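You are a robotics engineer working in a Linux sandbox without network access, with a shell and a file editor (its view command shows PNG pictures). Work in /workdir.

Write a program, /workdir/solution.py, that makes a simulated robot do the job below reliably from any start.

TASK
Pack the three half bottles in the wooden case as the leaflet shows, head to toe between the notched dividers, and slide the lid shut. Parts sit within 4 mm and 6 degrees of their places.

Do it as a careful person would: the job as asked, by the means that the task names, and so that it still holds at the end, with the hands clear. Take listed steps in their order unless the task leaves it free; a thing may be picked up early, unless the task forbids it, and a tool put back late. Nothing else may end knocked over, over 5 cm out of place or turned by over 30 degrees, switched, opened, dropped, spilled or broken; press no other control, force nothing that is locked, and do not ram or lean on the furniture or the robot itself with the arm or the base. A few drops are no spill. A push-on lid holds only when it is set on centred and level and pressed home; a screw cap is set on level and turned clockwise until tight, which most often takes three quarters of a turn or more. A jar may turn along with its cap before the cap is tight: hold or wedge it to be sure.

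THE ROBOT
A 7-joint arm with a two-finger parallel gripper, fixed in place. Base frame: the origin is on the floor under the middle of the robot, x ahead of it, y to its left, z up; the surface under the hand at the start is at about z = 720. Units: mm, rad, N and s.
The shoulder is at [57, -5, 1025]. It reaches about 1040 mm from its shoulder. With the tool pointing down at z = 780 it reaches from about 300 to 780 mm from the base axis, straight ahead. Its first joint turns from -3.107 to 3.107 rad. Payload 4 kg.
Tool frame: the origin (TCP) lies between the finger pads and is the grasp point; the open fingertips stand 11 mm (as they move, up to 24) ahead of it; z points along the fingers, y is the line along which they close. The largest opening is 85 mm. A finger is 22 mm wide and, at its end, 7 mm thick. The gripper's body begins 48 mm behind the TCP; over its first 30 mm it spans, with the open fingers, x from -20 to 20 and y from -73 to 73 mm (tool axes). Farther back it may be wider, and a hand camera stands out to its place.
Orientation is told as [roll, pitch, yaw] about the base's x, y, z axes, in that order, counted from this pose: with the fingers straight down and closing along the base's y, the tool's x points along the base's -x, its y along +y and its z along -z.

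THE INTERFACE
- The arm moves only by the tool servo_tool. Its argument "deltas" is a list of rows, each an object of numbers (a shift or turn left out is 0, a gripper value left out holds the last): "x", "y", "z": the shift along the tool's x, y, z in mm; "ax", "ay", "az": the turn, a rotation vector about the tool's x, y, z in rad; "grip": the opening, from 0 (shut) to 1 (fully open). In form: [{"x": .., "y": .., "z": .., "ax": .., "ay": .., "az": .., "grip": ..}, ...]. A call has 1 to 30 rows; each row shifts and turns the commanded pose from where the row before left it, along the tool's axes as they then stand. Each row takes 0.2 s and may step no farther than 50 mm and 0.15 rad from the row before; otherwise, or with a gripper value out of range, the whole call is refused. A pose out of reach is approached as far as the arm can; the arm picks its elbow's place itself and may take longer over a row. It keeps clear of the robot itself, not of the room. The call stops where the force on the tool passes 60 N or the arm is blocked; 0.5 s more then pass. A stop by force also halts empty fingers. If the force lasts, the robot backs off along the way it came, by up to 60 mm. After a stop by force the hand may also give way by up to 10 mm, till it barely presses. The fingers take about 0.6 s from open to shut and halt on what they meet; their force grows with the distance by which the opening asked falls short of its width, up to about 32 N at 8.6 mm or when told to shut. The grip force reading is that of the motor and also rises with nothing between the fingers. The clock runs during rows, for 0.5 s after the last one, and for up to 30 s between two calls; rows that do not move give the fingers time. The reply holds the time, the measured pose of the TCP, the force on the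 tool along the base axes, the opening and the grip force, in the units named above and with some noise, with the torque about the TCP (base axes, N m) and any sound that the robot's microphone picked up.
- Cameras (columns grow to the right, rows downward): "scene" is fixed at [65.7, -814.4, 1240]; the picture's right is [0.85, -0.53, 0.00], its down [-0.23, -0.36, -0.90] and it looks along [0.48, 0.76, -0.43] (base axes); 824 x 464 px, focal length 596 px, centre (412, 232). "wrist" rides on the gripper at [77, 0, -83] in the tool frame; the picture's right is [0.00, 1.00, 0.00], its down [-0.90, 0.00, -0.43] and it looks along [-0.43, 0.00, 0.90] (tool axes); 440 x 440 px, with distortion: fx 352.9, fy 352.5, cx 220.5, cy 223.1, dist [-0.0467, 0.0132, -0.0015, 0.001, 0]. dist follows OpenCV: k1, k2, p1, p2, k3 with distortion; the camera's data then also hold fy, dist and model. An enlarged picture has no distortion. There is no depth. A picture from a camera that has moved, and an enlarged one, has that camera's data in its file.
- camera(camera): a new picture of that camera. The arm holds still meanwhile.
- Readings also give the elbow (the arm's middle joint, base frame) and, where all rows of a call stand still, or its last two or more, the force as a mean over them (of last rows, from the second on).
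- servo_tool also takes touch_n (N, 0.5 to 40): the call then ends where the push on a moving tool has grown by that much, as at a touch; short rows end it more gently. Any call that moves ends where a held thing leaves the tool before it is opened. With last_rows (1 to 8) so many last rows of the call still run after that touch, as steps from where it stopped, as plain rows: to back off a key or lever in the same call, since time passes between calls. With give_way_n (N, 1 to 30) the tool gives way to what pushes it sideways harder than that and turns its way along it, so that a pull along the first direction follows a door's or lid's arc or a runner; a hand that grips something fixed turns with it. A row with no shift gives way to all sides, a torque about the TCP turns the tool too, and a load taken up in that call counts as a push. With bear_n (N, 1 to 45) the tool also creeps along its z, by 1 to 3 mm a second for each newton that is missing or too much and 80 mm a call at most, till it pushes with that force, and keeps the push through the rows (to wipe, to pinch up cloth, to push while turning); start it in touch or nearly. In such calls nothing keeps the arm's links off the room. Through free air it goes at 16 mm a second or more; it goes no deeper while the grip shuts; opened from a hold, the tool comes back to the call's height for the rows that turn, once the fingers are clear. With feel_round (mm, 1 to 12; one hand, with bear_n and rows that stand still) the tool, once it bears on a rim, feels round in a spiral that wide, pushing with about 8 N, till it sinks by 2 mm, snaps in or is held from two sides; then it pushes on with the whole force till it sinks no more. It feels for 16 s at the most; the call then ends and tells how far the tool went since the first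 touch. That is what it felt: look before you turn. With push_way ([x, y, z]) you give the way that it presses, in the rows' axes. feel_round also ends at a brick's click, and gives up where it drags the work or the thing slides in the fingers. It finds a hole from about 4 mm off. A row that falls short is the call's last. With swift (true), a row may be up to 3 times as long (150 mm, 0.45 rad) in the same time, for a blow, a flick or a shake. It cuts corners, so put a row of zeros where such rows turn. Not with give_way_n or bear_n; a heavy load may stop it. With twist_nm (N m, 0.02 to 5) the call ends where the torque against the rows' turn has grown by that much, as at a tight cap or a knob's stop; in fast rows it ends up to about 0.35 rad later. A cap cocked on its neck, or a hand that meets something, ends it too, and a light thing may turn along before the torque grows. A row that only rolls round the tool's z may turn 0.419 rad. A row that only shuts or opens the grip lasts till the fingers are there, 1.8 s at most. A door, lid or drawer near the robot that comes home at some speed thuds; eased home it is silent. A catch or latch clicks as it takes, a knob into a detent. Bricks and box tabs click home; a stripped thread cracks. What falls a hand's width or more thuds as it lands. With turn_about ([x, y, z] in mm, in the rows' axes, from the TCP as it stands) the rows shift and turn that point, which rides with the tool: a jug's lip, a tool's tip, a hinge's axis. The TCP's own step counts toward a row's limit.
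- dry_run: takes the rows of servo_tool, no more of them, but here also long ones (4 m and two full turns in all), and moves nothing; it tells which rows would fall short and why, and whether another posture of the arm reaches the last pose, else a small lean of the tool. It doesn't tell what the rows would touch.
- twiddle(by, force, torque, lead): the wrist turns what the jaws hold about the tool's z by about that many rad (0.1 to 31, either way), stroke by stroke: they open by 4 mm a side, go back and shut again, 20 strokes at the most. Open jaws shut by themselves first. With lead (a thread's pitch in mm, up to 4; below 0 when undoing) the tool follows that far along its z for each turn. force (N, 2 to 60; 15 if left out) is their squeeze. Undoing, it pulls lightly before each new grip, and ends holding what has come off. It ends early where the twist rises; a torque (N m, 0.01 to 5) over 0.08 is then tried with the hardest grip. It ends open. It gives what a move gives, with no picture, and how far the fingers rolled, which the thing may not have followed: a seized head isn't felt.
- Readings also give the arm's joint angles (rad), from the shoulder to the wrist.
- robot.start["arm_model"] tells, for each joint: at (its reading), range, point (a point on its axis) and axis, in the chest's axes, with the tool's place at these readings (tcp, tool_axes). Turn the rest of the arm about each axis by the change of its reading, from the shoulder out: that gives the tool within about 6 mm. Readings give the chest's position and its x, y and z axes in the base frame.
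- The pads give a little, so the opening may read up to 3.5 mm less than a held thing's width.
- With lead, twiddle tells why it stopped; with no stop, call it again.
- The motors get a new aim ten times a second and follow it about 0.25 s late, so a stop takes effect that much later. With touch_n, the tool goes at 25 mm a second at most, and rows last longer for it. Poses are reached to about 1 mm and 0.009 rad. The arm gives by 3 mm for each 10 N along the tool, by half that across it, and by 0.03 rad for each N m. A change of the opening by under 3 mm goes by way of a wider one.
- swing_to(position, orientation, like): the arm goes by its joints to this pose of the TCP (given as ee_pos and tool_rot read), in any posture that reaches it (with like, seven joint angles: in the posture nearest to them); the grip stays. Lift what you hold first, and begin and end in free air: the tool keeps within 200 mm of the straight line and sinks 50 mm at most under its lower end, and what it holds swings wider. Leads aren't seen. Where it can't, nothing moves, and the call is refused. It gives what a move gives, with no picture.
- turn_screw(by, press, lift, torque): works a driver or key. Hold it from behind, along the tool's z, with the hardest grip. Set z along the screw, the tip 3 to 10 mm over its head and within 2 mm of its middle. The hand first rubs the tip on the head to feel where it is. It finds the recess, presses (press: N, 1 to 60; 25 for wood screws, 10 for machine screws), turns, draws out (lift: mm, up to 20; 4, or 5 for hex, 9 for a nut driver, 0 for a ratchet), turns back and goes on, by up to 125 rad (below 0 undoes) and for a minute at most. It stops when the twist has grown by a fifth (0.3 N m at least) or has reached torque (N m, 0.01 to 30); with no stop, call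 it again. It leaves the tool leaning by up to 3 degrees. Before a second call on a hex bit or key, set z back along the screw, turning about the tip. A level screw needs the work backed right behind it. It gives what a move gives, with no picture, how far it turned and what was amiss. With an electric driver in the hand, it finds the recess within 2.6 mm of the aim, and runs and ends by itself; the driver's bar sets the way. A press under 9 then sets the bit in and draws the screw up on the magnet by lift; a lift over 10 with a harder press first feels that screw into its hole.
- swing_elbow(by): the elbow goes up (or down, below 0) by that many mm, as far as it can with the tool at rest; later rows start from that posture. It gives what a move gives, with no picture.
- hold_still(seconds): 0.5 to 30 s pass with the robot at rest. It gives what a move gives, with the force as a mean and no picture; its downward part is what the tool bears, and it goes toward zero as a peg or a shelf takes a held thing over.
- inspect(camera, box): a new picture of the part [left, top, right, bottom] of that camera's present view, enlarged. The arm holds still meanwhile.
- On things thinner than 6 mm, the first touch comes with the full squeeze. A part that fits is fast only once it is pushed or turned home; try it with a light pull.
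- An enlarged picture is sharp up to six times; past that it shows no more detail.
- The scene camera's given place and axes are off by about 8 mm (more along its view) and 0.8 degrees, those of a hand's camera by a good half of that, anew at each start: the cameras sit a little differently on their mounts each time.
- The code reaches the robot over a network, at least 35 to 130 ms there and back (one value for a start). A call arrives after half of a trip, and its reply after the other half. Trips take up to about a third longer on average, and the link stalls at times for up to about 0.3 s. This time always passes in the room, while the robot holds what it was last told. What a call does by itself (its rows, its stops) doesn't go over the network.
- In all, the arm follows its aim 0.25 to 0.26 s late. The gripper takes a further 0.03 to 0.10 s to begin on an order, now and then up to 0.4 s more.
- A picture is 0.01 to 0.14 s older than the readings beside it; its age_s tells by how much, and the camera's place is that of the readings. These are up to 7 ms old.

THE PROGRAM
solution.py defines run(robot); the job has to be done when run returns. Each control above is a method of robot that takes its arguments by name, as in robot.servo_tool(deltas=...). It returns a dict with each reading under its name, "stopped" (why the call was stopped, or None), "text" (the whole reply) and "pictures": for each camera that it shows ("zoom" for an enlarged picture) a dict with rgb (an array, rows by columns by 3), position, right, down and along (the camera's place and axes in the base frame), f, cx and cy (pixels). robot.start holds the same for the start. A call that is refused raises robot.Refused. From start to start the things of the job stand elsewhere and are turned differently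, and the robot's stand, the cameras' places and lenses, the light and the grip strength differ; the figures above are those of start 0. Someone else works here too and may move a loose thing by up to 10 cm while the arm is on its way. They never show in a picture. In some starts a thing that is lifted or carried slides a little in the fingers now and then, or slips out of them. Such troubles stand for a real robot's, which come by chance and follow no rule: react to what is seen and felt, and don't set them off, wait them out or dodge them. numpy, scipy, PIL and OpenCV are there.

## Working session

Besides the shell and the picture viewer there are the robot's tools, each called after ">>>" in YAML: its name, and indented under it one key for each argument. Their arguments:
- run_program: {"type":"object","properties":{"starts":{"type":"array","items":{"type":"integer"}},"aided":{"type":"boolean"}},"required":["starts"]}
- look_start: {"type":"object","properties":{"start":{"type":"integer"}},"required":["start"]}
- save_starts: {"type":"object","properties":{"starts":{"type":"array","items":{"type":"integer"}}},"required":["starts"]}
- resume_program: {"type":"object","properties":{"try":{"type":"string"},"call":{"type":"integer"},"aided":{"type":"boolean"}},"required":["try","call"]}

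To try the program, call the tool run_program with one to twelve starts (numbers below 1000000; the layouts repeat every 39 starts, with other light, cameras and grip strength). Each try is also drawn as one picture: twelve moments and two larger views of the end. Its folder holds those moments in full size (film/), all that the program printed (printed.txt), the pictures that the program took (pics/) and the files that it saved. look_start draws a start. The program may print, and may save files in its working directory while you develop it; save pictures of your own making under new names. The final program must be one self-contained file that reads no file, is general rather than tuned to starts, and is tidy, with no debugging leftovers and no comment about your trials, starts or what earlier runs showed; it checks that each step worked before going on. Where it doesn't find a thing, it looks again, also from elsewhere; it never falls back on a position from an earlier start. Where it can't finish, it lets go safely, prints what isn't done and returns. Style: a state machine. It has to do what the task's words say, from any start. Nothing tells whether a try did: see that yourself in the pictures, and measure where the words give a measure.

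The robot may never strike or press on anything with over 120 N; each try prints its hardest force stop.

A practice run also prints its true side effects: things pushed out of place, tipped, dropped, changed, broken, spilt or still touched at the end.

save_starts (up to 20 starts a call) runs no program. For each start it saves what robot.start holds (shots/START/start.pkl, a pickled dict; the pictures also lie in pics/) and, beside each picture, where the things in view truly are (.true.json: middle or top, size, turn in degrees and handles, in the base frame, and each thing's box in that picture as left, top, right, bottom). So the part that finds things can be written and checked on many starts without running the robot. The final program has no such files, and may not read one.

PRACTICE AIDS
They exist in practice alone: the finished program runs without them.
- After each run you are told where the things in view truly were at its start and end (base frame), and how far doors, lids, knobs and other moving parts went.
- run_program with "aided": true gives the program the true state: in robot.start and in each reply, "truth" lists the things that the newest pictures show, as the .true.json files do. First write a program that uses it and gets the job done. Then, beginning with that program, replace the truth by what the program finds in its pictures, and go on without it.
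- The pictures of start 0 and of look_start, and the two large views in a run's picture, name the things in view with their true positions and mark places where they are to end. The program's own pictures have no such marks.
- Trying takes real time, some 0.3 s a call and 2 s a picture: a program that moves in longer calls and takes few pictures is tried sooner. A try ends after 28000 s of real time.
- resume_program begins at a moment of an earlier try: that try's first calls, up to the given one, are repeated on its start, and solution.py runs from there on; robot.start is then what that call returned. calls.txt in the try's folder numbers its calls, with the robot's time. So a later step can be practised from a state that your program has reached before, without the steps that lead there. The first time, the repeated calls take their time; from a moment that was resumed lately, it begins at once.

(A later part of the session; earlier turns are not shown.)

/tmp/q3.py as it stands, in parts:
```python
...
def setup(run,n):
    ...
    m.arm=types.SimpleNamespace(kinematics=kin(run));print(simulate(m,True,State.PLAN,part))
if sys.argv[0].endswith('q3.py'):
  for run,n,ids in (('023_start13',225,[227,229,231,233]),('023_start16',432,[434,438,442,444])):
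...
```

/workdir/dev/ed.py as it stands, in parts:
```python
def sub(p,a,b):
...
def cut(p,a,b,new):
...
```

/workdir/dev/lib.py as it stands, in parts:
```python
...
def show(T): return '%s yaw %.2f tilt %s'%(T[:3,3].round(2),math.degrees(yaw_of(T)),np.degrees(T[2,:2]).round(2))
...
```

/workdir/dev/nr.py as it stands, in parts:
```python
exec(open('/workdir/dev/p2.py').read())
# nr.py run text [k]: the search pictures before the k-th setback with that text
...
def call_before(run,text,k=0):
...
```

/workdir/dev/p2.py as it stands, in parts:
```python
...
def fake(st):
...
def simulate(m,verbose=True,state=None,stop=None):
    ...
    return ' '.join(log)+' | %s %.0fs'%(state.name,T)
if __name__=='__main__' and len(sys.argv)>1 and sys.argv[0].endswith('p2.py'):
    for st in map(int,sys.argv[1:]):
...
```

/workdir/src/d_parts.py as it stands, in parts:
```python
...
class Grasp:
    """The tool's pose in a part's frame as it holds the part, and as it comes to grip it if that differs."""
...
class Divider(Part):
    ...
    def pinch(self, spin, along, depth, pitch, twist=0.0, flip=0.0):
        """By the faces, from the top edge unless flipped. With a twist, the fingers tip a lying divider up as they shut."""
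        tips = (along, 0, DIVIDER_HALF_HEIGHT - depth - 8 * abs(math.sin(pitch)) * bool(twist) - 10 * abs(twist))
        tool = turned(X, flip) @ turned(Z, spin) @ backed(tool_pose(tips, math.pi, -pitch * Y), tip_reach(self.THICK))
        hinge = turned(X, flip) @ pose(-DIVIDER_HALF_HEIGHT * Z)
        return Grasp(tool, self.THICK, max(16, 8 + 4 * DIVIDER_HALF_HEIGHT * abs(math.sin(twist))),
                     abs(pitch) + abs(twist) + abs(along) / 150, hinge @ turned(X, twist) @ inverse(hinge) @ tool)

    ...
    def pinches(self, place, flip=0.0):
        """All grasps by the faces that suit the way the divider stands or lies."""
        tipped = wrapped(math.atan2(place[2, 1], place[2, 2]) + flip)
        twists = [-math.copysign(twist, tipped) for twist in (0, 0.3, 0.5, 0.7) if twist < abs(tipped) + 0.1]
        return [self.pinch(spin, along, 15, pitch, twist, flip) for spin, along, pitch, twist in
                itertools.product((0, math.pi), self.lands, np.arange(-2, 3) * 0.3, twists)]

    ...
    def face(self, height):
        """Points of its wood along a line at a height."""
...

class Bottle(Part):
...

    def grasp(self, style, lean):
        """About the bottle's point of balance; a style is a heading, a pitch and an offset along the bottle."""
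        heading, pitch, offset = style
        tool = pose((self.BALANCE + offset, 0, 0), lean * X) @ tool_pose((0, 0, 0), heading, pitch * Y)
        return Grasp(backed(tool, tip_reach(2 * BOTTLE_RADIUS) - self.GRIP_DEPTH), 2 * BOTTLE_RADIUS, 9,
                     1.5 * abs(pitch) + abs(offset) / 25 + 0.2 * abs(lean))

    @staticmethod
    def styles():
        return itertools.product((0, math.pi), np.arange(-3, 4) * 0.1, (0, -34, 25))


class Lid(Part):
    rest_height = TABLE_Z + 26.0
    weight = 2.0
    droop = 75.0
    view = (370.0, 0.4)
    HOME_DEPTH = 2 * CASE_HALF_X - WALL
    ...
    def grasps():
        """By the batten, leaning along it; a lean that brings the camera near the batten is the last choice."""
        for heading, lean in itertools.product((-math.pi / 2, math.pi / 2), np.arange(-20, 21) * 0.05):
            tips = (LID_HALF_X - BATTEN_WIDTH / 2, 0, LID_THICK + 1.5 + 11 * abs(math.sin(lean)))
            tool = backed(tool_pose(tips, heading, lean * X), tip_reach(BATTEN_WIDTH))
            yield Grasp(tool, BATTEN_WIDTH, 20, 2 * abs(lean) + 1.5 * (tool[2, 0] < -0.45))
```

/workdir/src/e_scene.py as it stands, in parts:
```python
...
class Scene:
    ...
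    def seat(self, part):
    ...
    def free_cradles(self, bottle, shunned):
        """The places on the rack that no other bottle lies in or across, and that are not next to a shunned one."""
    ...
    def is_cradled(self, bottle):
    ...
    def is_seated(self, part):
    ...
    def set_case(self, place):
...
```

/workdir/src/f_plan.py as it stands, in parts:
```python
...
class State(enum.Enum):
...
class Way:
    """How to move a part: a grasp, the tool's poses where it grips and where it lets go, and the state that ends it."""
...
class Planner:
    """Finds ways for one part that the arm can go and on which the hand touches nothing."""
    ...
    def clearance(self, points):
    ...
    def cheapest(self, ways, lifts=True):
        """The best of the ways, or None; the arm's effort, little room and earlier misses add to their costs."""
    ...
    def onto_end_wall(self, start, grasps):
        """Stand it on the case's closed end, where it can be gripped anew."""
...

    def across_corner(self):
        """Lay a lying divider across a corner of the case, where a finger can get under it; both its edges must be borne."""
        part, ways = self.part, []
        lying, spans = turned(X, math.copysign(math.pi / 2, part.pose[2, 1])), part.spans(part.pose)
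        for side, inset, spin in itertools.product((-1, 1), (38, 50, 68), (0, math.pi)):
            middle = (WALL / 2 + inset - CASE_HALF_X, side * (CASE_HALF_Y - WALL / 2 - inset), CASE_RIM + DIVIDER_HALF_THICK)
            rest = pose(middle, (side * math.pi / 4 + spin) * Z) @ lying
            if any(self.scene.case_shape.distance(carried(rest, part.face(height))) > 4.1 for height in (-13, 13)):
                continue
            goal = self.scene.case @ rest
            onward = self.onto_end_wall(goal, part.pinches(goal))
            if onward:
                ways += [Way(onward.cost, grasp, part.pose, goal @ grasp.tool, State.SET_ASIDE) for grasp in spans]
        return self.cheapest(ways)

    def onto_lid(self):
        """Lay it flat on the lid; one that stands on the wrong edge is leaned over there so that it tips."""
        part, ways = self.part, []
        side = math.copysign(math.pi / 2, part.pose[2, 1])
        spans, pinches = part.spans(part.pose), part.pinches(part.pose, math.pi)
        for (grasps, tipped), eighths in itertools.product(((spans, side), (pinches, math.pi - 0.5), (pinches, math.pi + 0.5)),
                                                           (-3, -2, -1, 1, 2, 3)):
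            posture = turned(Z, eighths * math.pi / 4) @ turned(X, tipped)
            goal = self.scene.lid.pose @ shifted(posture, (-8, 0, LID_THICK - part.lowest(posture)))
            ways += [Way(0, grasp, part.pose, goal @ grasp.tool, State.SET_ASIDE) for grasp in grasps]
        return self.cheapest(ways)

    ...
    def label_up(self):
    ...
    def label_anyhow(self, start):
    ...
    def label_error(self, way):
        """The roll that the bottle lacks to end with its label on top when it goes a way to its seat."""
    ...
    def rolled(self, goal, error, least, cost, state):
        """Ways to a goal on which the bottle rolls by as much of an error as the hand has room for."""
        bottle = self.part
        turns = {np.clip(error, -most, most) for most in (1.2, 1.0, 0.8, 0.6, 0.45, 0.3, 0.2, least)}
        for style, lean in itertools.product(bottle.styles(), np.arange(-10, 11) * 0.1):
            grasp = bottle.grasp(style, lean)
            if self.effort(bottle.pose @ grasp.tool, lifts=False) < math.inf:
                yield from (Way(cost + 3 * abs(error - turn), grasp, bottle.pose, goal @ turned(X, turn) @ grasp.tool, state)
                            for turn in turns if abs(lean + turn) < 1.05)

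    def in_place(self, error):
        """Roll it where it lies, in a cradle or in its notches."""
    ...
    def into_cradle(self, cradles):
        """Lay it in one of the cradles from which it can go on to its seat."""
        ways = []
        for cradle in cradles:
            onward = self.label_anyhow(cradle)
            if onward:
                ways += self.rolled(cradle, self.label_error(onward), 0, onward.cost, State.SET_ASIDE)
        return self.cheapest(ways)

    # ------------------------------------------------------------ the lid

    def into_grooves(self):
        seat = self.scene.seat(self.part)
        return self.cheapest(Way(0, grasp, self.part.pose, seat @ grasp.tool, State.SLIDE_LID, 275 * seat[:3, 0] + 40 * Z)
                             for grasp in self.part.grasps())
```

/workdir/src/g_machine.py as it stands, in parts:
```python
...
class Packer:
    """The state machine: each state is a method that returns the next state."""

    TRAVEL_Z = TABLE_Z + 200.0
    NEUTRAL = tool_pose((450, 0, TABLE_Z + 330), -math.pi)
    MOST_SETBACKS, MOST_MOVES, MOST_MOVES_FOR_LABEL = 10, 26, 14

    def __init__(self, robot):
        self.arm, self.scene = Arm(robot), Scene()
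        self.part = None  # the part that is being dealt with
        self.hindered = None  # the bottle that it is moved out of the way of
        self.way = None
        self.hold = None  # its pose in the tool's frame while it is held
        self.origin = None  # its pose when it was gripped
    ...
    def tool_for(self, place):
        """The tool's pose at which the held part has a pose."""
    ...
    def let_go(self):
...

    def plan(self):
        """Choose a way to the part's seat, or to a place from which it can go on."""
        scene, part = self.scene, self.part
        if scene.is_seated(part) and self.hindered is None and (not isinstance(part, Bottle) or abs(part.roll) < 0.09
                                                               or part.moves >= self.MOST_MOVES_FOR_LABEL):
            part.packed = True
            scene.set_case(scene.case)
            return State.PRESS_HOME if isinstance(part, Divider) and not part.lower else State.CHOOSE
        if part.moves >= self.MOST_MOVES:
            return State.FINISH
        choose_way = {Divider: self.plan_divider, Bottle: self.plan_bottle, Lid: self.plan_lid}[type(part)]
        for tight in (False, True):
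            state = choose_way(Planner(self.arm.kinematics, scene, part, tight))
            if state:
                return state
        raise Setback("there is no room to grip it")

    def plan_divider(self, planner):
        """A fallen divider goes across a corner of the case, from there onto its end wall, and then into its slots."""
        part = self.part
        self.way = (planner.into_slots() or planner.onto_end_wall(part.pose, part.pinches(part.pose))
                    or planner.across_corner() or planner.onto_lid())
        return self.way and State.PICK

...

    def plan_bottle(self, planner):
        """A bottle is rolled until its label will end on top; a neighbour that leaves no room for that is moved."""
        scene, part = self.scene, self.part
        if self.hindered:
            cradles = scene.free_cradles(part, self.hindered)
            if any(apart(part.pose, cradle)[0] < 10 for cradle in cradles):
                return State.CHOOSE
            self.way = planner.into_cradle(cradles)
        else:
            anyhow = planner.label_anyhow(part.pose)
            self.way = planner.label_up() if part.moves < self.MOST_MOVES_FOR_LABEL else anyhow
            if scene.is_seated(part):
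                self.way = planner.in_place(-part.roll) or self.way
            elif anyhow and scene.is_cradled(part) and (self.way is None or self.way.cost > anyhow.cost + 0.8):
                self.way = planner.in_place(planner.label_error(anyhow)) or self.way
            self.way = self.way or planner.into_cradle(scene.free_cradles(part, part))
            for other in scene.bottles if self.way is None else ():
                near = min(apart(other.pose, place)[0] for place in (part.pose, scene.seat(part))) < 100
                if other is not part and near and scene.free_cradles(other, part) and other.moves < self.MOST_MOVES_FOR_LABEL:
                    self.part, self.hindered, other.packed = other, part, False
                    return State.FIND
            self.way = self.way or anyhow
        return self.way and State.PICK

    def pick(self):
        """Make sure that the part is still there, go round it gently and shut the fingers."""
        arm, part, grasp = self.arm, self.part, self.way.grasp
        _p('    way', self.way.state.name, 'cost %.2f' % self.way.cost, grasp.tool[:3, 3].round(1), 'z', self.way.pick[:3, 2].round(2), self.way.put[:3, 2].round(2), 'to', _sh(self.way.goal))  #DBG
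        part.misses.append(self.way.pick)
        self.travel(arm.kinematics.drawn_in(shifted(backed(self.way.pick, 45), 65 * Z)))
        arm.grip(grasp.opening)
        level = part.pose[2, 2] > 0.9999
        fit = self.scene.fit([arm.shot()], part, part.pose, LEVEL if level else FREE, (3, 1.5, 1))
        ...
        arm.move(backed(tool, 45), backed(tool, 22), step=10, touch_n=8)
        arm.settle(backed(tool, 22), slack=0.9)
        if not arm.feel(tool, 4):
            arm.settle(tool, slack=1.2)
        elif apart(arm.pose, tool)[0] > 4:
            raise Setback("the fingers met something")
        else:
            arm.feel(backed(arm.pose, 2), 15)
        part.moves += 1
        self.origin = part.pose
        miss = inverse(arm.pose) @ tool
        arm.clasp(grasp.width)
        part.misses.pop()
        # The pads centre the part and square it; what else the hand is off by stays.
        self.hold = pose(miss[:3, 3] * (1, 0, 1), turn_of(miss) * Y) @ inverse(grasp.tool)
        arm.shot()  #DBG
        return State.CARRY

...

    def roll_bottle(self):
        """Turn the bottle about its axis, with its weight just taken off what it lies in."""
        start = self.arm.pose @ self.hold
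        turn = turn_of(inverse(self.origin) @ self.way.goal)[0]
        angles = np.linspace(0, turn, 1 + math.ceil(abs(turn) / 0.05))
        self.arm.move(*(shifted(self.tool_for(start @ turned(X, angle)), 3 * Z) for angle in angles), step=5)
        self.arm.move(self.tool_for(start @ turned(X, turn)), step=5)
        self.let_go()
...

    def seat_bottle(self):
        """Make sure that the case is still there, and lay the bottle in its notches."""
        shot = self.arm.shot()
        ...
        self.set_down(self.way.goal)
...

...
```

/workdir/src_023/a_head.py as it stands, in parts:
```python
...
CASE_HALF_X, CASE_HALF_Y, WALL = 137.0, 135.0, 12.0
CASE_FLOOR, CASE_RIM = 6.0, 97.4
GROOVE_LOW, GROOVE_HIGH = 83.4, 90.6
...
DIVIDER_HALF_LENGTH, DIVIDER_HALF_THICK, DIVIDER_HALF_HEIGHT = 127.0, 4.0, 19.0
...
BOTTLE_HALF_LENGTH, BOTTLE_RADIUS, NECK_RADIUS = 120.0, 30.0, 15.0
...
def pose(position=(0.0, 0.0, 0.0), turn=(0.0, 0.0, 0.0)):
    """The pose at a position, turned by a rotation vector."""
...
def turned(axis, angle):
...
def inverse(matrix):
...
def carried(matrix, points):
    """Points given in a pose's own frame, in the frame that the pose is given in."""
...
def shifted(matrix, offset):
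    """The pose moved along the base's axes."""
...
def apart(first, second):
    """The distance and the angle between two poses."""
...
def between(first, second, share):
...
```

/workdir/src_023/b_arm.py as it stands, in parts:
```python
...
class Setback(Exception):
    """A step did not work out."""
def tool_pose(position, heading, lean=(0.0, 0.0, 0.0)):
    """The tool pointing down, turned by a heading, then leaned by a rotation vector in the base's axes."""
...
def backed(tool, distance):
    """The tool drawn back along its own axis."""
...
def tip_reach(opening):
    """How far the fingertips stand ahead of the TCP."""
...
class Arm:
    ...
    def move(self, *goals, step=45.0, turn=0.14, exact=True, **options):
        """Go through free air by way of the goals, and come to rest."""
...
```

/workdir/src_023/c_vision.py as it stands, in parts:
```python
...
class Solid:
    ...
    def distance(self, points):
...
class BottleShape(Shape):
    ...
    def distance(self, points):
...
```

```bash
cd /workdir && cp -r src src_025 && python3 - <<'E'
exec(open('dev/ed.py').read())
cut('f_plan.py','    def across_corner(self):','    def onto_lid(self):','''    def across_corner(self):
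        """Lay a lying divider across a corner of the case, where a finger can get under it; both its edges must be borne.

        The wall at the mouth is lower than the others, so there it slopes.
        """
        part, ways = self.part, []
        lying, spans = turned(X, math.copysign(math.pi / 2, part.pose[2, 1])), part.spans(part.pose)
        for side, inset, spin in itertools.product((-1, 1), (38, 50, 68), (0, math.pi)):
            middle = (WALL / 2 + inset - CASE_HALF_X, side * (CASE_HALF_Y - WALL / 2 - inset), CASE_RIM + DIVIDER_HALF_THICK)
            corner, posture = pose(middle, side * math.pi / 4 * Z), turned(Z, spin) @ lying
            if any(self.scene.case_shape.distance(carried(corner @ posture, part.face(height))) > 4.1 for height in (-13, 13)):
                continue
            for end, dip in ((0, 0.0), (math.pi, CASE_RIM - GROOVE_LOW)):
                goal = self.scene.case @ turned(Z, end) @ corner @ pose(-0.3 * dip * Z, -0.35 * dip / inset * Y) @ posture
                onward = self.onto_end_wall(goal, part.pinches(goal))
                if onward:
                    ways += [Way(onward.cost + dip / 20, grasp, part.pose, goal @ grasp.tool, State.SET_ASIDE) for grasp in spans]
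        return self.cheapest(ways)

''')
sub('d_parts.py','''                itertools.product((0, math.pi), self.lands, np.arange(-2, 3) * 0.3, twists)]''',
'''                itertools.product((0, math.pi), self.lands, np.arange(-2, 3) * 0.3, twists) if abs(pitch) + abs(twist) < 1.05]''')
sub('d_parts.py','abs(pitch) + abs(twist) + abs(along) / 150','abs(pitch) + 2 * abs(twist) + abs(along) / 150')
E
dev/mk.sh; cat dev/lib.py | head -60; cat /tmp/p3.py
```

```text
import glob,pickle,sys
for _f in sorted(glob.glob('/workdir/src/*.py')):
    exec(compile(open(_f).read(),_f,'exec'))
def load(f):
    d=pickle.load(open(f,'rb'));s=Shot(d['pic']);s.opening=d.get('width',85.0);return s
def draw(v,shot,shape,place,sc=2,im=None,others=(),reach=1.0):
    if im is None: im=cv2.resize(shot.rgb.astype(np.uint8)[:,:,::-1],None,fx=sc,fy=sc,interpolation=cv2.INTER_CUBIC)
    pts,found,n,w,_=v.match_edges(shot,shape,place,reach,others)
    at=v.pixels(shot,carried(place,pts))
    for a,f,k in zip(at,found,w):
        ok=k>0 and norm(a-f)<1
        cv2.circle(im,tuple(int(round(t*8)) for t in (a+0.5)*sc-0.5),8,(0,255,0) if ok else (255,0,255),-1,cv2.LINE_AA,3)
    return im
def tile(ims,cols,f='/tmp/a.png'):
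    ims=list(ims)+[np.zeros_like(ims[0])]*(-len(ims)%cols)
    cv2.imwrite(f,np.vstack([np.hstack(ims[i:i+cols]) for i in range(0,len(ims),cols)]))
def show(T): return '%s yaw %.2f tilt %s'%(T[:3,3].round(2),math.degrees(yaw_of(T)),np.degrees(T[2,:2]).round(2))
np.set_printoptions(suppress=True,linewidth=170)
def runlog(d):
    start,calls=pickle.load(open(d+'/log.pkl','rb'));out=[];w=start['width'];truth={}
    for n,tag,k,rec in calls:
        w=rec.get('width',w)
        for t in rec.get('truth') or []: truth.setdefault((t['name'],t['tilt']),t)
        for c,p in rec['pics'].items():
            if k.get('camera')=='wrist':
                s=Shot(p);s.opening=w;s.tag=tag;s.pic=p;s.truth=rec.get('truth');out.append(s)
    return start,calls,out,truth
def ortho(v,s,T,ru,rv,res,grid=10):
    a=np.arange(ru[0],ru[1],res);b=np.arange(rv[0],rv[1],res)
    A,B=np.meshgrid(a,b);uv=v.pixels(s,carried(T,np.dstack([A,B,0*A]))).astype(np.float32)
    im=cv2.remap(s.rgb.astype(np.uint8),uv[...,0],uv[...,1],cv2.INTER_CUBIC)[:,:,::-1].copy()
    for t in np.arange(np.ceil(ru[0]/grid)*grid,ru[1],grid):
        k=int(round((t-ru[0])/res));im[::6,min(k,len(a)-1)]=(255,255,0);cv2.putText(im,'%g'%t,(k+2,12),0,0.35,(0,255,0))
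    for t in np.arange(np.ceil(rv[0]/grid)*grid,rv[1],grid):
        k=int(round((t-rv[0])/res));im[min(k,len(b)-1),::6]=(255,255,0);cv2.putText(im,'%g'%t,(2,k-2),0,0.35,(0,255,0))
    return im
def calls_of(d):
    out=[]
    with open(sorted(glob.glob('/workdir/runs/%s*'%d))[0]+'/calls.pkl','rb') as f:
        while True:
            try: out.append(pickle.load(f))
            except EOFError: return out
def shots_of(d):
    out={};w=85.0
    for n,tag,k,rec,i in calls_of(d):
        w=rec.get('width',w)
        for c,p in rec['pics'].items():
            s=Shot(p);s.opening=w;s.tag=tag;s.truth=rec.get('truth');out[i]=s
    return out
def state_of(d,i):
    return pickle.load(open(sorted(glob.glob('/workdir/runs/%s*'%d))[0]+'/states/%d.pkl'%i,'rb'))
def bgr(s,sc=1.0): return cv2.resize(s.rgb.astype(np.uint8)[:,:,::-1],None,fx=sc,fy=sc,interpolation=cv2.INTER_CUBIC)

_p=_st=_mark=lambda *a: None
_sh=_d=lambda *a: ''
def states_of(run):
    fs=glob.glob(sorted(glob.glob('/workdir/runs/%s*'%run))[0]+'/states/*')
    import os
    return sorted((int(f.split('/')[-1].split('_')[0]),os.path.getmtime(f),f) for f in fs)
def scene_at(run,i):
exec(open('/workdir/dev/nr.py').read().replace("if __name__=='__main__' and sys.argv[0].endswith('nr.py')","if 0"))
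def desc(w):
    if w is None: return 'None'
    g=w.grasp
    return '%s cost %.2f w %.1f op %.0f g %s z %s -> %s to %s'%(w.state.name,w.cost,g.width,g.opening,g.tool[:3,3].round(),w.pick[:3,2].round(2),w.put[:3,2].round(2),w.goal[:3,3].round())
def kin(run): return Kinematics(pickle.load(open(sorted(glob.glob('/workdir/runs/%s*'%run))[0]+'/first.pkl','rb')))
if __name__=='__main__' and sys.argv[0].endswith('p3.py'):
  for run,n in (('020_start26',call_before('020_start26','no room')),):
    sc,part,d=scene_at(run,n);K=kin(run)
    print(run,part.name,show(part.pose))
    for lr in (1.5,0.3):
        P=Planner(K,sc,part,lr);t=time.time()
        print(lr,desc(P.into_slots()),'|',desc(P.onto_end_wall(part.pose,part.pinches(part.pose))),'|',desc(P.across_corner()),time.time()-t)
  sc,part,d=scene_at('020_start5',231);K=kin('020_start5');P=Planner(K,sc,part);print(desc(P.in_place(-part.roll)))
```

```bash
cd /workdir && cat > /tmp/m1.py <<'E'
exec(open('/workdir/dev/p2.py').read().replace("if __name__=='__main__' and len","if 0 and len"))
for st in map(int,sys.argv[1:]):
  for k,sign in ((5,1),(6,-1),(0,-1),(1,1)):
    m=fake(st);sc=m.scene;p=sc.parts[k]
    for q in sc.parts[:k]: q.packed=True
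    sc.set_case(sc.case)
    p.pose=pose((*sc.lid.pose[:2,3]+(0,10),756),0.6*Z)@turned(X,sign*math.pi/2)
    m.part=p
    print(st,p.name);print(simulate(m,True,State.PLAN,p),flush=True)
E
python3 /tmp/m1.py 0 29 2>&1 | cut -c1-200 & python3 /tmp/m1.py 26 2 > /tmp/m1b.txt 2>&1; wait; cut -c1-200 /tmp/m1b.txt
```

```text
0 upper dark divider
  upper dark divider   SET_ASIDE    cost 0.34 g [-30.  20.   0.] z [ 0.  0. -1.] [ 0.05 -0.05 -1.  ] m 0.65 0.38 to [500. -54. 817.] yaw -47 roll 0.00 7.3s
  upper dark divider   SET_ASIDE    cost 0.95 g [115.  -0.  28.] z [ 0.73  0.68 -0.  ] [-0. -0. -1.] m 0.35 0.61 to [695.   0. 836.] yaw 88 roll 0.00 0.5s
  upper dark divider   SLOT_DIVIDER cost 0.53 g [36. -0. 29.] z [ 0.01  0.25 -0.97] [-0.01 -0.25 -0.97] m 0.70 0.81 to [645.   2. 783.] yaw -92 roll 0.00 0.1s
upp* upp* ud0 | CHOOSE 8s
0 upper pale divider
  upper pale divider   SET_ASIDE    cost 0.25 g [ 44. -20.   0.] z [ 0.  0. -1.] [ 0.07 -0.07 -1.  ] m 0.54 0.34 to [481. -71. 817.] yaw 133 roll 0.00 18.0s
  upper pale divider   SET_ASIDE    cost 0.77 g [-115.   -0.   28.] z [ 0.73  0.68 -0.  ] [-0. -0. -1.] m 0.34 0.67 to [695.   0. 836.] yaw 88 roll 0.00 0.4s
  upper pale divider   SLOT_DIVIDER cost 0.53 g [36. -0. 29.] z [ 0.01  0.25 -0.97] [-0.01 -0.25 -0.97] m 0.70 0.51 to [485.   8. 783.] yaw -92 roll 0.00 0.0s
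upp* upp* up0 | CHOOSE 18s
0 lower dark divider
  lower dark divider   SET_ASIDE    cost 0.41 g [-29. -20.   0.] z [-0. -0. -1.] [ 0.09  0.09 -0.99] m 0.82 0.30 to [475.  99. 817.] yaw 43 roll 0.00 9.2s
  lower dark divider   SET_ASIDE    cost 1.02 g [-115.   -0.   28.] z [ 0.68 -0.73 -0.  ] [-0. -0. -1.] m 0.35 0.67 to [695.   0. 836.] yaw 88 roll 0.00 0.5s
  lower dark divider   SLOT_DIVIDER cost 3.27 g [24. -0. 29.] z [ 0.01  0.25 -0.97] [-0.01 -0.25 -0.97] m 0.69 0.78 to [645.   2. 757.] yaw -92 roll 0.00 0.8s
low* low* ld12 | CHOOSE 11s
0 lower pale divider
  lower pale divider   SET_ASIDE    cost 0.44 g [-44.  20.   0.] z [ 0.  0. -1.] [ 0.05 -0.05 -1.  ] m 0.67 0.41 to [500. -54. 817.] yaw -47 roll 0.00 15.3s
  lower pale divider   SET_ASIDE    cost 0.95 g [115.  -0.  28.] z [ 0.73  0.68 -0.  ] [-0. -0. -1.] m 0.35 0.61 to [695.   0. 836.] yaw 88 roll 0.00 0.5s
  lower pale divider   SLOT_DIVIDER cost 0.82 g [39. -0. 29.] z [ 0.01  0.25 -0.97] [-0.01 -0.25 -0.97] m 0.70 0.42 to [485.   8. 745.] yaw -92 roll 0.00 0.2s
low* low* lp0 | CHOOSE 16s
29 upper dark divider
  upper dark divider   SET_ASIDE    cost 0.34 g [-29.  20.   0.] z [-0. -0. -1.] [ 0.05 -0.05 -1.  ] m 0.80 0.40 to [494. -50. 817.] yaw -43 roll 0.00 7.7s
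  upper dark divider   SET_ASIDE    cost 0.95 g [115.  -0.  28.] z [ 0.68  0.73 -0.  ] [ 0. -0. -1.] m 0.34 0.71 to [685.  18. 836.] yaw 92 roll 0.00 0.5s
  upper dark divider   SLOT_DIVIDER cost 0.53 g [36. -0. 29.] z [-0.01  0.25 -0.97] [ 0.01 -0.25 -0.97] m 0.72 0.78 to [635.  16. 783.] yaw -88 roll 0.00 0.0s
upp* upp* ud0 | CHOOSE 8s
29 upper pale divider
  upper pale divider   SET_ASIDE    cost 0.26 g [ 44. -20.   0.] z [ 0.  0. -1.] [ 0.07 -0.07 -1.  ] m 0.55 0.32 to [477. -69. 817.] yaw 137 roll 0.00 18.7s
  upper pale divider   SET_ASIDE    cost 0.77 g [-115.   -0.   28.] z [ 0.68  0.73 -0.  ] [ 0. -0. -1.] m 0.33 0.71 to [685.  18. 836.] yaw 92 roll 0.00 0.3s
  upper pale divider   SLOT_DIVIDER cost 0.53 g [36. -0. 29.] z [-0.01  0.25 -0.97] [ 0.01 -0.25 -0.97] m 0.72 0.47 to [475.  10. 783.] yaw -88 roll 0.00 0.0s
upp* upp* up0 | CHOOSE 19s
29 lower dark divider
  lower dark divider   SET_ASIDE    cost 0.50 g [ 29. -20.   0.] z [ 0.  0. -1.] [ 0.09 -0.09 -0.99] m 0.57 0.28 to [465. -81. 817.] yaw 137 roll 0.00 8.5s
  lower dark divider   SET_ASIDE    cost 1.07 g [108.  -0.  27.] z [ 0.44  0.9  -0.04] [-0.01  0.3  -0.96] m 0.47 0.76 to [685.  18. 836.] yaw 92 roll 0.00 0.5s
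  lower dark divider   SLOT_DIVIDER cost 3.27 g [24. -0. 29.] z [-0.01  0.25 -0.97] [ 0.01 -0.25 -0.97] m 0.72 0.74 to [635.  16. 757.] yaw -88 roll 0.00 0.8s
low* low* ld12 | CHOOSE 10s
29 lower pale divider
  lower pale divider   SET_ASIDE    cost 0.26 g [-44.  20.   0.] z [-0. -0. -1.] [ 0.07 -0.07 -1.  ] m 0.78 0.32 to [477. -69. 817.] yaw -43 roll 0.00 14.3s
  lower pale divider   SET_ASIDE    cost 0.77 g [115.  -0.  28.] z [ 0.68  0.73 -0.  ] [ 0. -0. -1.] m 0.33 0.71 to [685.  18. 836.] yaw 92 roll 0.00 0.3s
  lower pale divider   SLOT_DIVIDER cost 0.82 g [39. -0. 29.] z [-0.01  0.25 -0.97] [ 0.01 -0.25 -0.97] m 0.73 0.37 to [475.  10. 745.] yaw -88 roll 0.00 0.2s
low* low* lp0 | CHOOSE 15s
26 upper dark divider
  upper dark divider   SET_ASIDE    cost 0.34 g [-30.  20.   0.] z [ 0.  0. -1.] [-0.05 -0.05 -1.  ] m 0.50 0.75 to [486. 174. 817.] yaw -138 roll 0.00 5.9s
  upper dark divider   SET_ASIDE    cost 0.95 g [115.  -0.  28.] z [ 0.67 -0.74 -0.  ] [-0.  0. -1.] m 0.42 0.44 to [537. -22. 836.] yaw 177 roll 0.00 0.4s
  upper dark divider   SLOT_DIVIDER cost 0.71 g [-36.   0.  29.] z [ 0.25 -0.01 -0.97] [ 0.25 -0.01 -0.97] m 0.34 0.21 to [540.  28. 783.] yaw 177 roll 0.00 0.0s
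upp* upp* ud0 | CHOOSE 6s
26 upper pale divider
  upper pale divider   SET_ASIDE    cost -0.39 g [-44. -20.   0.] z [ 0.  0. -1.] [-0.  0. -1.] m 0.52 0.54 to [461.  31. 821.] yaw 132 roll 0.00 14.7s
  upper pale divider   SET_ASIDE    cost 0.77 g [-115.   -0.   28.] z [ 0.74  0.67 -0.  ] [-0.  0. -1.] m 0.38 0.44 to [537. -22. 836.] yaw -3 roll 0.00 0.2s
  upper pale divider   SLOT_DIVIDER cost 0.53 g [36. -0. 29.] z [ 0.25 -0.01 -0.97] [ 0.25 -0.01 -0.97] m 0.34 0.34 to [548. 188. 783.] yaw -3 roll 0.00 0.0s
upp* upp* up0 | CHOOSE 15s
26 lower dark divider
  lower dark divider   SET_ASIDE    cost 0.16 g [ 30. -20.   0.] z [-0. -0. -1.] [-0.1  -0.09 -0.99] m 0.79 0.81 to [458. 206. 817.] yaw 42 roll 0.00 6.9s
  lower dark divider   SET_ASIDE    cost 0.78 g [-115.   -0.   28.] z [ 0.67 -0.74 -0.  ] [-0.  0. -1.] m 0.39 0.44 to [537. -22. 836.] yaw -3 roll 0.00 0.3s
  lower dark divider   SLOT_DIVIDER cost 3.64 g [24. -0. 29.] z [ 0.25 -0.01 -0.97] [ 0.25 -0.01 -0.97] m 0.32 0.11 to [540.  28. 757.] yaw -3 roll 0.00 0.1s
low* low* ld12 | CHOOSE 7s
26 lower pale divider
  lower pale divider   SET_ASIDE    cost 0.25 g [-44.  20.   0.] z [ 0.  0. -1.] [-0.07 -0.07 -1.  ] m 0.52 0.80 to [469. 193. 817.] yaw -138 roll 0.00 13.4s
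  lower pale divider   SET_ASIDE    cost 0.77 g [115.  -0.  28.] z [ 0.67 -0.74 -0.  ] [-0.  0. -1.] m 0.40 0.81 to [537. -22. 836.] yaw -3 roll 0.00 0.3s
  lower pale divider   SLOT_DIVIDER cost 0.91 g [39. -0. 29.] z [ 0.25 -0.01 -0.97] [ 0.25 -0.01 -0.97] m 0.35 0.25 to [548. 188. 745.] yaw -3 roll 0.00 0.1s
low* low* lp0 | CHOOSE 14s
2 upper dark divider
  upper dark divider   SET_ASIDE    cost -0.27 g [-30.  20.   0.] z [ 0.  0. -1.] [-0. -0. -1.] m 0.46 0.82 to [630. 119. 821.] yaw -140 roll 0.00 4.6s
  upper dark divider   SET_ASIDE    cost 1.03 g [115.  -0.  28.] z [ 0.64 -0.77 -0.  ] [-0.  0. -1.] m 0.37 0.84 to [696. 181. 836.] yaw 175 roll 0.00 0.4s
  upper dark divider   SLOT_DIVIDER cost 0.53 g [-36.   0.  29.] z [ 0.25 -0.02 -0.97] [ 0.25 -0.02 -0.97] m 0.77 0.60 to [692. 131. 783.] yaw 175 roll 0.00 0.0s
upp* upp* ud0 | CHOOSE 5s
2 upper pale divider
  upper pale divider   SET_ASIDE    cost -0.33 g [-44. -20.   0.] z [-0. -0. -1.] [-0. -0. -1.] m 0.52 0.73 to [613. 139. 821.] yaw 40 roll 0.00 12.4s
  upper pale divider   SET_ASIDE    cost 0.77 g [-115.   -0.   28.] z [ 0.64 -0.77 -0.  ] [-0.  0. -1.] m 0.37 0.84 to [696. 181. 836.] yaw -5 roll 0.00 0.3s
  upper pale divider   SLOT_DIVIDER cost 0.53 g [36. -0. 29.] z [ 0.25 -0.02 -0.97] [ 0.25 -0.02 -0.97] m 0.77 0.50 to [678. -29. 783.] yaw -5 roll 0.00 0.1s
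upp* upp* up0 | CHOOSE 13s
2 lower dark divider
  lower dark divider   SET_ASIDE    cost -0.41 g [-29. -20.   0.] z [-0. -0. -1.] [-0. -0. -1.] m 0.46 0.75 to [602. 152. 821.] yaw 40 roll 0.00 6.5s
  lower dark divider   SET_ASIDE    cost 0.77 g [-115.   -0.   28.] z [ 0.64 -0.77 -0.  ] [-0.  0. -1.] m 0.36 0.84 to [696. 181. 836.] yaw -5 roll 0.00 0.4s
  lower dark divider   SLOT_DIVIDER cost 3.27 g [24. -0. 29.] z [ 0.25 -0.02 -0.97] [ 0.25 -0.02 -0.97] m 0.74 0.51 to [692. 131. 757.] yaw -5 roll 0.00 0.2s
low* low* ld12 | CHOOSE 7s
2 lower pale divider
  lower pale divider   SET_ASIDE    cost -0.39 g [-44.  20.   0.] z [ 0.  0. -1.] [-0. -0. -1.] m 0.52 0.83 to [602. 152. 821.] yaw -140 roll 0.00 9.8s
  lower pale divider   SET_ASIDE    cost 0.77 g [115.  -0.  28.] z [ 0.64 -0.77 -0.  ] [-0.  0. -1.] m 0.36 0.84 to [696. 181. 836.] yaw 175 roll 0.00 0.3s
  lower pale divider   SLOT_DIVIDER cost 0.82 g [-39.   0.  29.] z [ 0.25 -0.02 -0.97] [ 0.25 -0.02 -0.97] m 0.76 0.43 to [678. -29. 745.] yaw 175 roll 0.00 0.1s
low* low* lp0 | CHOOSE 10s
```

```bash
cd /workdir && for r in 024_start7 024_start10; do echo $r; grep -E "== PICK|way |!!|roll " runs/$r/dbg.txt | sed -e 's/ call.*//' -e 's/== PICK//' | awk '{printf "%s", $0; if ($0 ~ /way|!!|roll/) printf "\n"}' | sed -e 's/  */ /g' | cut -c1-175 | grep -E "red|!!|white bottle way" | head -48; done
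```

```text
024_start7
 roll red bottle was 0.00 seen 0.00 (1.00)
!! (test drop)
 roll red bottle was 0.00 seen 0.00 (0.90)
 red bottle way ROLL_BOTTLE cost 4.10 [-54.8 -0.8 8.4] z [ 0.1 -0.1 -0.99] [ 0.2 -0.1 -0.98] to [684.8 300.3 763. ] yaw -90.13 tilt [-0. 5.7]
 roll red bottle was 0.10 seen 0.10 (0.89)
 red bottle way ROLL_BOTTLE cost 2.86 [-54. -0.8 8.4] z [ 0.1 -0. -1. ] [ 0.2 -0. -0.98] to [685. 301.1 763. ] yaw -90.05 tilt [-0. 5.7]
 roll red bottle was 0.19 seen 0.18 (0.80)
 red bottle way ROLL_BOTTLE cost 2.25 [-54. -0.8 8.4] z [ 0.1 0. -1. ] [ 0.2 0. -0.98] to [683.8 301.5 763. ] yaw -89.68 tilt [0. 5.7]
 roll red bottle was 0.28 seen 0.28 (0.79)
 red bottle way SEAT_BOTTLE cost 2.85 [-51.5 0.8 8.1] z [-0.1 0.3 -0.95] [-0.35 0.3 -0.89] to [477.9 8.7 764.4] yaw -91.00 tilt [ 0. -15.8]
!! (test drop)
 roll red bottle was 0.04 seen -1.30 (0.14)
 red bottle way SEAT_BOTTLE cost 1.43 [-20. 3. 8.] z [-0.49 0.26 -0.83] [-0.48 0.01 -0.88] to [477.9 7.7 764.4] yaw -90.94 tilt [-0. -8.1]
 roll red bottle was 3.00 seen -0.36 (0.12)
 red bottle way ROLL_BOTTLE cost 8.70 [-20. 3.3 7.8] z [-0.39 0. -0.92] [-0.64 0.01 -0.76] to [477. 7.3 763. ] yaw -90.61 tilt [ 0. -16.9]
 roll red bottle was 2.69 seen 0.94 (0.12)
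 red bottle way SEAT_BOTTLE cost 1.17 [-20. 4. 7.5] z [-0.47 -0.04 -0.88] [-0.37 0.01 -0.93] to [478. 7.8 764.4] yaw -90.96 tilt [0. 6.]
 roll red bottle was 2.80 seen 0.50 (0.13)
 red bottle way SEAT_BOTTLE cost 1.47 [-20. 4.1 7.5] z [-0.48 -0.04 -0.88] [-0.48 0.01 -0.88] to [478. 7.8 764.4] yaw -90.97 tilt [ 0. -0.1]
 roll red bottle was 2.80 seen 0.50 (0.13)
 red bottle way ROLL_BOTTLE cost 8.01 [-20. 3.3 7.8] z [-0.39 0. -0.92] [-0.64 0.01 -0.76] to [477.6 7.9 763. ] yaw -90.57 tilt [ 0. -16.9]
 roll red bottle was 2.50 seen 0.48 (0.12)
 red bottle way SEAT_BOTTLE cost 1.08 [-20. 3.9 7.5] z [-0.46 -0.04 -0.89] [-0.37 0.01 -0.93] to [478. 7.7 764.4] yaw -90.95 tilt [-0. 5.5]
 roll red bottle was 2.60 seen 0.92 (0.14)
 red bottle way SEAT_BOTTLE cost 1.31 [-20. 3.6 7.7] z [-0.43 -0.03 -0.9 ] [-0.43 0.01 -0.9 ] to [478. 8. 764.4] yaw -90.97 tilt [0. 0.1]
 roll red bottle was 2.60 seen 0.48 (0.12)
 red bottle way ROLL_BOTTLE cost 7.43 [-20. 3.3 7.8] z [-0.39 0. -0.92] [-0.64 0.01 -0.76] to [477.6 8.4 763. ] yaw -90.70 tilt [ -0. -16.9]
 roll red bottle was 2.31 seen 0.50 (0.13)
 red bottle way ROLL_BOTTLE cost 6.63 [-20. 3.3 7.8] z [-0.39 0. -0.92] [-0.64 0.01 -0.76] to [477.2 8.7 763. ] yaw -90.59 tilt [ 0. -16.9]
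 roll red bottle was 2.01 seen 0.50 (0.14)
 red bottle way SEAT_BOTTLE cost 1.43 [-20. 4.2 7.4] z [-0.49 -0.05 -0.87] [-0.31 0.01 -0.95] to [478.2 7.7 764.4] yaw -90.97 tilt [ 0. 10.9]
 roll red bottle was 2.19 seen 0.50 (0.13)
 red bottle way SEAT_BOTTLE cost 1.30 [-20. 4.7 7.1] z [-0.55 -0.04 -0.83] [-0.37 0.01 -0.93] to [478. 7.7 764.4] yaw -90.97 tilt [ 0. 11.7]
 roll red bottle was 2.40 seen 0.94 (0.12)
 red bottle way SEAT_BOTTLE cost 1.27 [-20. 4.1 7.5] z [-0.48 -0.04 -0.88] [-0.48 0.01 -0.88] to [478.2 8. 764.4] yaw -90.97 tilt [0. 0.]
 roll red bottle was 2.39 seen -0.36 (0.12)
 red bottle way SEAT_BOTTLE cost 1.21 [-20. 3.7 7.7] z [-0.43 -0.03 -0.9 ] [-0.43 0.01 -0.9 ] to [478. 8. 764.4] yaw -90.96 tilt [-0. 0.3]
 roll red bottle was 2.40 seen 0.48 (0.11)
 white bottle way SEAT_BOTTLE cost 1.60 [-54. 0. 8.5] z [-0. 0. -1.] [ 0. 0. -1.] to [552.1 6.6 764.4] yaw 89.01 tilt [-0. 0.]
024_start10
 roll red bottle was 0.00 seen 0.00 (1.00)
!! (test drop)
 roll red bottle was 0.00 seen 0.02 (0.90)
 white bottle way SET_ASIDE cost 2.43 [-20. 3.3 7.8] z [ 0.39 -0. -0.92] [-0. 0. -1.] to [585.7 449.2 763. ] yaw -89.92 tilt [-0. 22.3]
 roll red bottle was 0.02 seen 0.02 (0.87)
 red bottle way ROLL_BOTTLE cost 2.61 [-19.2 -3.3 7.8] z [ 0.39 0.1 -0.92] [ 0.64 0.1 -0.76] to [734.1 449.5 763. ] yaw -90.04 tilt [-0. 16.9]
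 roll red bottle was 0.32 seen -0.02 (0.87)
 red bottle way ROLL_BOTTLE cost 2.60 [-19.2 -3.3 7.8] z [ 0.39 0.1 -0.92] [ 0.64 0.1 -0.76] to [734.5 448.9 763. ] yaw -89.97 tilt [-0. 16.9]
 roll red bottle was 0.28 seen 0.24 (0.76)
 red bottle way ROLL_BOTTLE cost 1.98 [-19.2 -3.3 7.8] z [ 0.39 0.1 -0.92] [ 0.64 0.11 -0.76] to [733.4 448.5 763. ] yaw -89.47 tilt [-0. 16.9]
 roll red bottle was 0.54 seen 0.40 (0.74)
 red bottle way ROLL_BOTTLE cost 1.39 [-19.2 -3.3 7.8] z [ 0.39 0.1 -0.92] [ 0.64 0.1 -0.76] to [734.1 448.6 763. ] yaw -89.79 tilt [-0. 16.9]
 roll red bottle was 0.70 seen 0.72 (0.59)
 red bottle way ROLL_BOTTLE cost 0.80 [-19.2 -3.3 7.8] z [ 0.39 0.1 -0.92] [ 0.64 0.1 -0.76] to [734.2 449.3 763. ] yaw -89.81 tilt [-0. 16.9]
 roll red bottle was 1.02 seen 1.02 (0.55)
 red bottle way SEAT_BOTTLE cost 0.95 [-18.3 -5. 6.7] z [ 0.59 0.2 -0.79] [-0.34 0.24 -0.91] to [548.1 160.1 763.4] yaw -95.97 tilt [ -0. -48.8]
!! (test drop)
 roll red bottle was 0.02 seen -1.18 (0.16)
 red bottle way SEAT_BOTTLE cost 2.78 [-20. 4.2 7.4] z [-0.56 0.34 -0.75] [-0.37 0.04 -0.93] to [547.8 160. 763.4] yaw -95.98 tilt [0. 8.1]
 roll red bottle was -3.00 seen 0.54 (0.15)
 red bottle way SEAT_BOTTLE cost 1.39 [-20. 3.2 7.9] z [-0.37 -0. -0.93] [-0.37 0.04 -0.93] to [547.7 160. 763.4] yaw -95.93 tilt [0. 0.1]
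 roll red bottle was -3.00 seen -1.12 (0.18)
 red bottle way ROLL_BOTTLE cost 9.02 [-20. 4.1 7.5] z [-0.48 0.05 -0.88] [-0.39 0.04 -0.92] to [547.6 159.8 763. ] yaw -95.62 tilt [-0. 5.7]
 roll red bottle was -2.90 seen 0.54 (0.19)
 red bottle way SEAT_BOTTLE cost 1.29 [-20. 3.9 7.5] z [-0.47 0. -0.89] [-0.37 0.04 -0.93] to [547.8 159.9 763.4] yaw -95.93 tilt [-0. 5.8]
 roll red bottle was -2.80 seen 0.54 (0.22)
 red bottle way ROLL_BOTTLE cost 8.49 [-20. 4.1 7.5] z [-0.48 0.01 -0.88] [-0.39 -0. -0.92] to [546.6 160.2 759.5] yaw -95.37 tilt [2.3 5.7]
 roll red bottle was -2.71 seen 0.54 (0.22)
 red bottle way SEAT_BOTTLE cost 1.30 [-19.2 4. 7.4] z [-0.46 0.09 -0.88] [-0.36 0.14 -0.92] to [547.7 159.8 763.4] yaw -95.89 tilt [0. 6.4]
 roll red bottle was -2.60 seen 0.54 (0.22)
 red bottle way SEAT_BOTTLE cost 1.32 [-20. 3.2 7.9] z [-0.38 -0.01 -0.93] [-0.37 0.04 -0.93] to [547.8 159.7 763.4] yaw -95.93 tilt [0. 0.2]
 roll red bottle was -2.60 seen 0.56 (0.19)
 red bottle way SEAT_BOTTLE cost 1.34 [-20. 3.2 7.9] z [-0.37 -0.01 -0.93] [-0.37 0.04 -0.93] to [548. 159.7 763.4] yaw -95.91 tilt [0. 0.]
 roll red bottle was -2.60 seen 0.54 (0.22)
 red bottle way SEAT_BOTTLE cost 1.55 [-20. 3.6 7.7] z [-0.43 -0. -0.9 ] [-0.42 0.04 -0.9 ] to [548. 159.7 763.4] yaw -95.95 tilt [0. 0.1]
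 roll red bottle was -2.60 seen 0.54 (0.19)
 red bottle way SEAT_BOTTLE cost 1.37 [-20. 3.2 7.9] z [-0.38 -0.01 -0.93] [-0.37 0.04 -0.93] to [548. 159.9 763.4] yaw -95.95 tilt [0. 0.2]
 roll red bottle was -2.60 seen 0.56 (0.21)
 red bottle way SEAT_BOTTLE cost 1.55 [-20. 3.6 7.7] z [-0.42 -0.02 -0.91] [-0.42 0.04 -0.9 ] to [548.1 159.8 763.4] yaw -95.91 tilt [ 0. -0.3]
 roll red bottle was -2.60 seen 0.54 (0.23)
 white bottle way SEAT_BOTTLE cost 1.68 [-54. -3.3 7.8] z [ 0.39 0. -0.92] [ 0. 0. -1.] to [621.6 152.1 763.4] yaw 84.08 tilt [ 0. -22.3]
!! (test drop)
 white bottle way SEAT_BOTTLE cost 1.62 [-54. -4.8 7. ] z [ 0.54 -0.17 -0.82] [ 0. 0. -1.] to [621.6 152.1 763.4] yaw 84.06 tilt [ -0. -32.4]
```

```bash
cd /workdir && python3 - <<'E'
exec(open('dev/ed.py').read())
cut('g_machine.py','    def plan(self):','    def plan_divider(','''    def plan(self):
        """Choose a way to the part's seat, or to a place from which it can go on."""
        scene, part = self.scene, self.part
        seated = scene.is_seated(part) and self.hindered is None
        label_off = isinstance(part, Bottle) and abs(part.roll) > 0.09 and part.moves < self.MOST_MOVES_FOR_LABEL
        if part.moves < self.MOST_MOVES and (label_off or not seated):
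            choose_way = {Divider: self.plan_divider, Bottle: self.plan_bottle, Lid: self.plan_lid}[type(part)]
            for tight in (False, True):
                state = choose_way(Planner(self.arm.kinematics, scene, part, tight))
                if state:
                    return state
        if seated:
            part.packed = True
            scene.set_case(scene.case)
            return State.PRESS_HOME if isinstance(part, Divider) and not part.lower else State.CHOOSE
        if part.moves >= self.MOST_MOVES:
            return State.FINISH
        raise Setback("there is no room to grip it")

''')
cut('g_machine.py','    def plan_bottle(self, planner):','    def pick(self):','''    def plan_bottle(self, planner):
        """A bottle is rolled until its label will end on top; a neighbour that leaves no room for that is moved."""
        scene, part = self.scene, self.part
        if self.hindered:
            cradles = scene.free_cradles(part, self.hindered)
            if any(apart(part.pose, cradle)[0] < 10 for cradle in cradles):
                return State.CHOOSE
            self.way = planner.into_cradle(cradles)
        elif scene.is_seated(part):
            self.way = planner.in_place(-part.roll) or planner.label_up() or planner.into_cradle(scene.free_cradles(part, part))
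        else:
            anyhow = planner.label_anyhow(part.pose)
            self.way = planner.label_up() if part.moves < self.MOST_MOVES_FOR_LABEL else anyhow
            if anyhow and scene.is_cradled(part) and (self.way is None or self.way.cost > anyhow.cost + 0.8):
                self.way = planner.in_place(planner.label_error(anyhow)) or self.way
            self.way = self.way or planner.into_cradle(scene.free_cradles(part, part))
            for other in scene.bottles if self.way is None else ():
                near = min(apart(other.pose, place)[0] for place in (part.pose, scene.seat(part))) < 100
                if other is not part and near and scene.free_cradles(other, part) and other.moves < self.MOST_MOVES_FOR_LABEL:
                    self.part, self.hindered, other.packed = other, part, False
                    return State.FIND
            self.way = self.way or anyhow or planner.swung_clear()
        return self.way and State.PICK

''')
sub('g_machine.py','        part.moves += 1\n','        part.moves += 1 / 3 if self.way.state is State.TURN_BOTTLE else 1\n')
sub('g_machine.py','MOST_MOVES_FOR_LABEL = 10, 26, 14','MOST_MOVES_FOR_LABEL = 10, 26, 12')
cut('g_machine.py','    def roll_bottle(self):','    def seat_bottle(self):','''    def turn_bottle(self):
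        """Roll or swing the bottle where it lies, with its weight just taken off."""
        start = self.arm.pose @ self.hold
        goal = start @ inverse(self.origin) @ self.way.goal
        shares = np.linspace(0, 1, 1 + math.ceil(apart(start, goal)[1] / 0.05))
        self.arm.move(*(shifted(self.tool_for(between(start, goal, share)), 3 * Z) for share in shares), step=5)
        self.arm.move(self.tool_for(goal), step=5)
        self.let_go()
        return State.CHECK if self.scene.is_seated(self.part) else State.FIND

''')
sub('f_plan.py','''    # ------------------------------------------------------------ the lid
''','''    def swung_clear(self):
        """Swing it by the neck, about its base, away from what it lies against."""
        bottle, heel, ways = self.part, pose(-BOTTLE_HALF_LENGTH * X), []
        for angle in (-0.5, -0.3, 0.3, 0.5):
            stops = [bottle.pose @ heel @ turned(Z, share * angle) @ inverse(heel) for share in (0.3, 0.6, 1)]
            if self.clearance(np.vstack([carried(stop, bottle.core) for stop in stops])) > BOTTLE_RADIUS - 2:
                ways += [Way(2 * (0.5 - abs(angle)), grasp, bottle.pose, stops[-1] @ grasp.tool, State.TURN_BOTTLE)
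                         for grasp in bottle.neck_grasps()]
        return self.cheapest(ways, lifts=False)

    # ------------------------------------------------------------ the lid
''')
sub('d_parts.py','''    @staticmethod
    def styles():
        return itertools.product((0, math.pi), np.arange(-3, 4) * 0.1, (0, -34, 25))
''','''    @staticmethod
    def styles():
        return itertools.product((0, math.pi), np.arange(-3, 4) * 0.1, (0, -34, 25))

    @staticmethod
    def neck_grasps():
        for heading, pitch, lean in itertools.product((0, math.pi), (0, -0.25, 0.25), np.arange(-8, 9) * 0.1):
            tool = pose(95 * X, lean * X) @ tool_pose((0, 0, 0), heading, pitch * Y)
            yield Grasp(backed(tool, tip_reach(2 * NECK_RADIUS) - 5), 2 * NECK_RADIUS, 8, abs(pitch) + 0.2 * abs(lean))
''')
sub('f_plan.py','np.arange(-10, 11) * 0.1):\n            grasp = bottle.grasp(style, lean)','np.arange(-20, 21) * 0.05):\n            grasp = bottle.grasp(style, lean)')
E
sed -i 's/ROLL_BOTTLE/TURN_BOTTLE/g' src/*.py dev/*.py /tmp/d?.py; dev/mk.sh
cat > /tmp/m2.py <<'E'
exec(open('/tmp/q3.py').read().replace("if sys.argv[0].endswith('q3.py')","if 0"))
run='024_start3';S,sc,part=setup(run,call_before(run,'no room'));print(part.name,show(part.pose),part.roll,show(inverse(sc.case)@part.pose));plan(run,sc,part)
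E
python3 /tmp/m2.py 2>&1 | cut -c1-200
```

```text
white bottle [614.95 162.83 750.3 ] yaw -5.86 tilt [-0.02  0.  ] 0.02 [-169.65   43.87   29.88] yaw 89.65 tilt [-0.02  0.  ]
NONE(white bottle) | PLAN 0s
```

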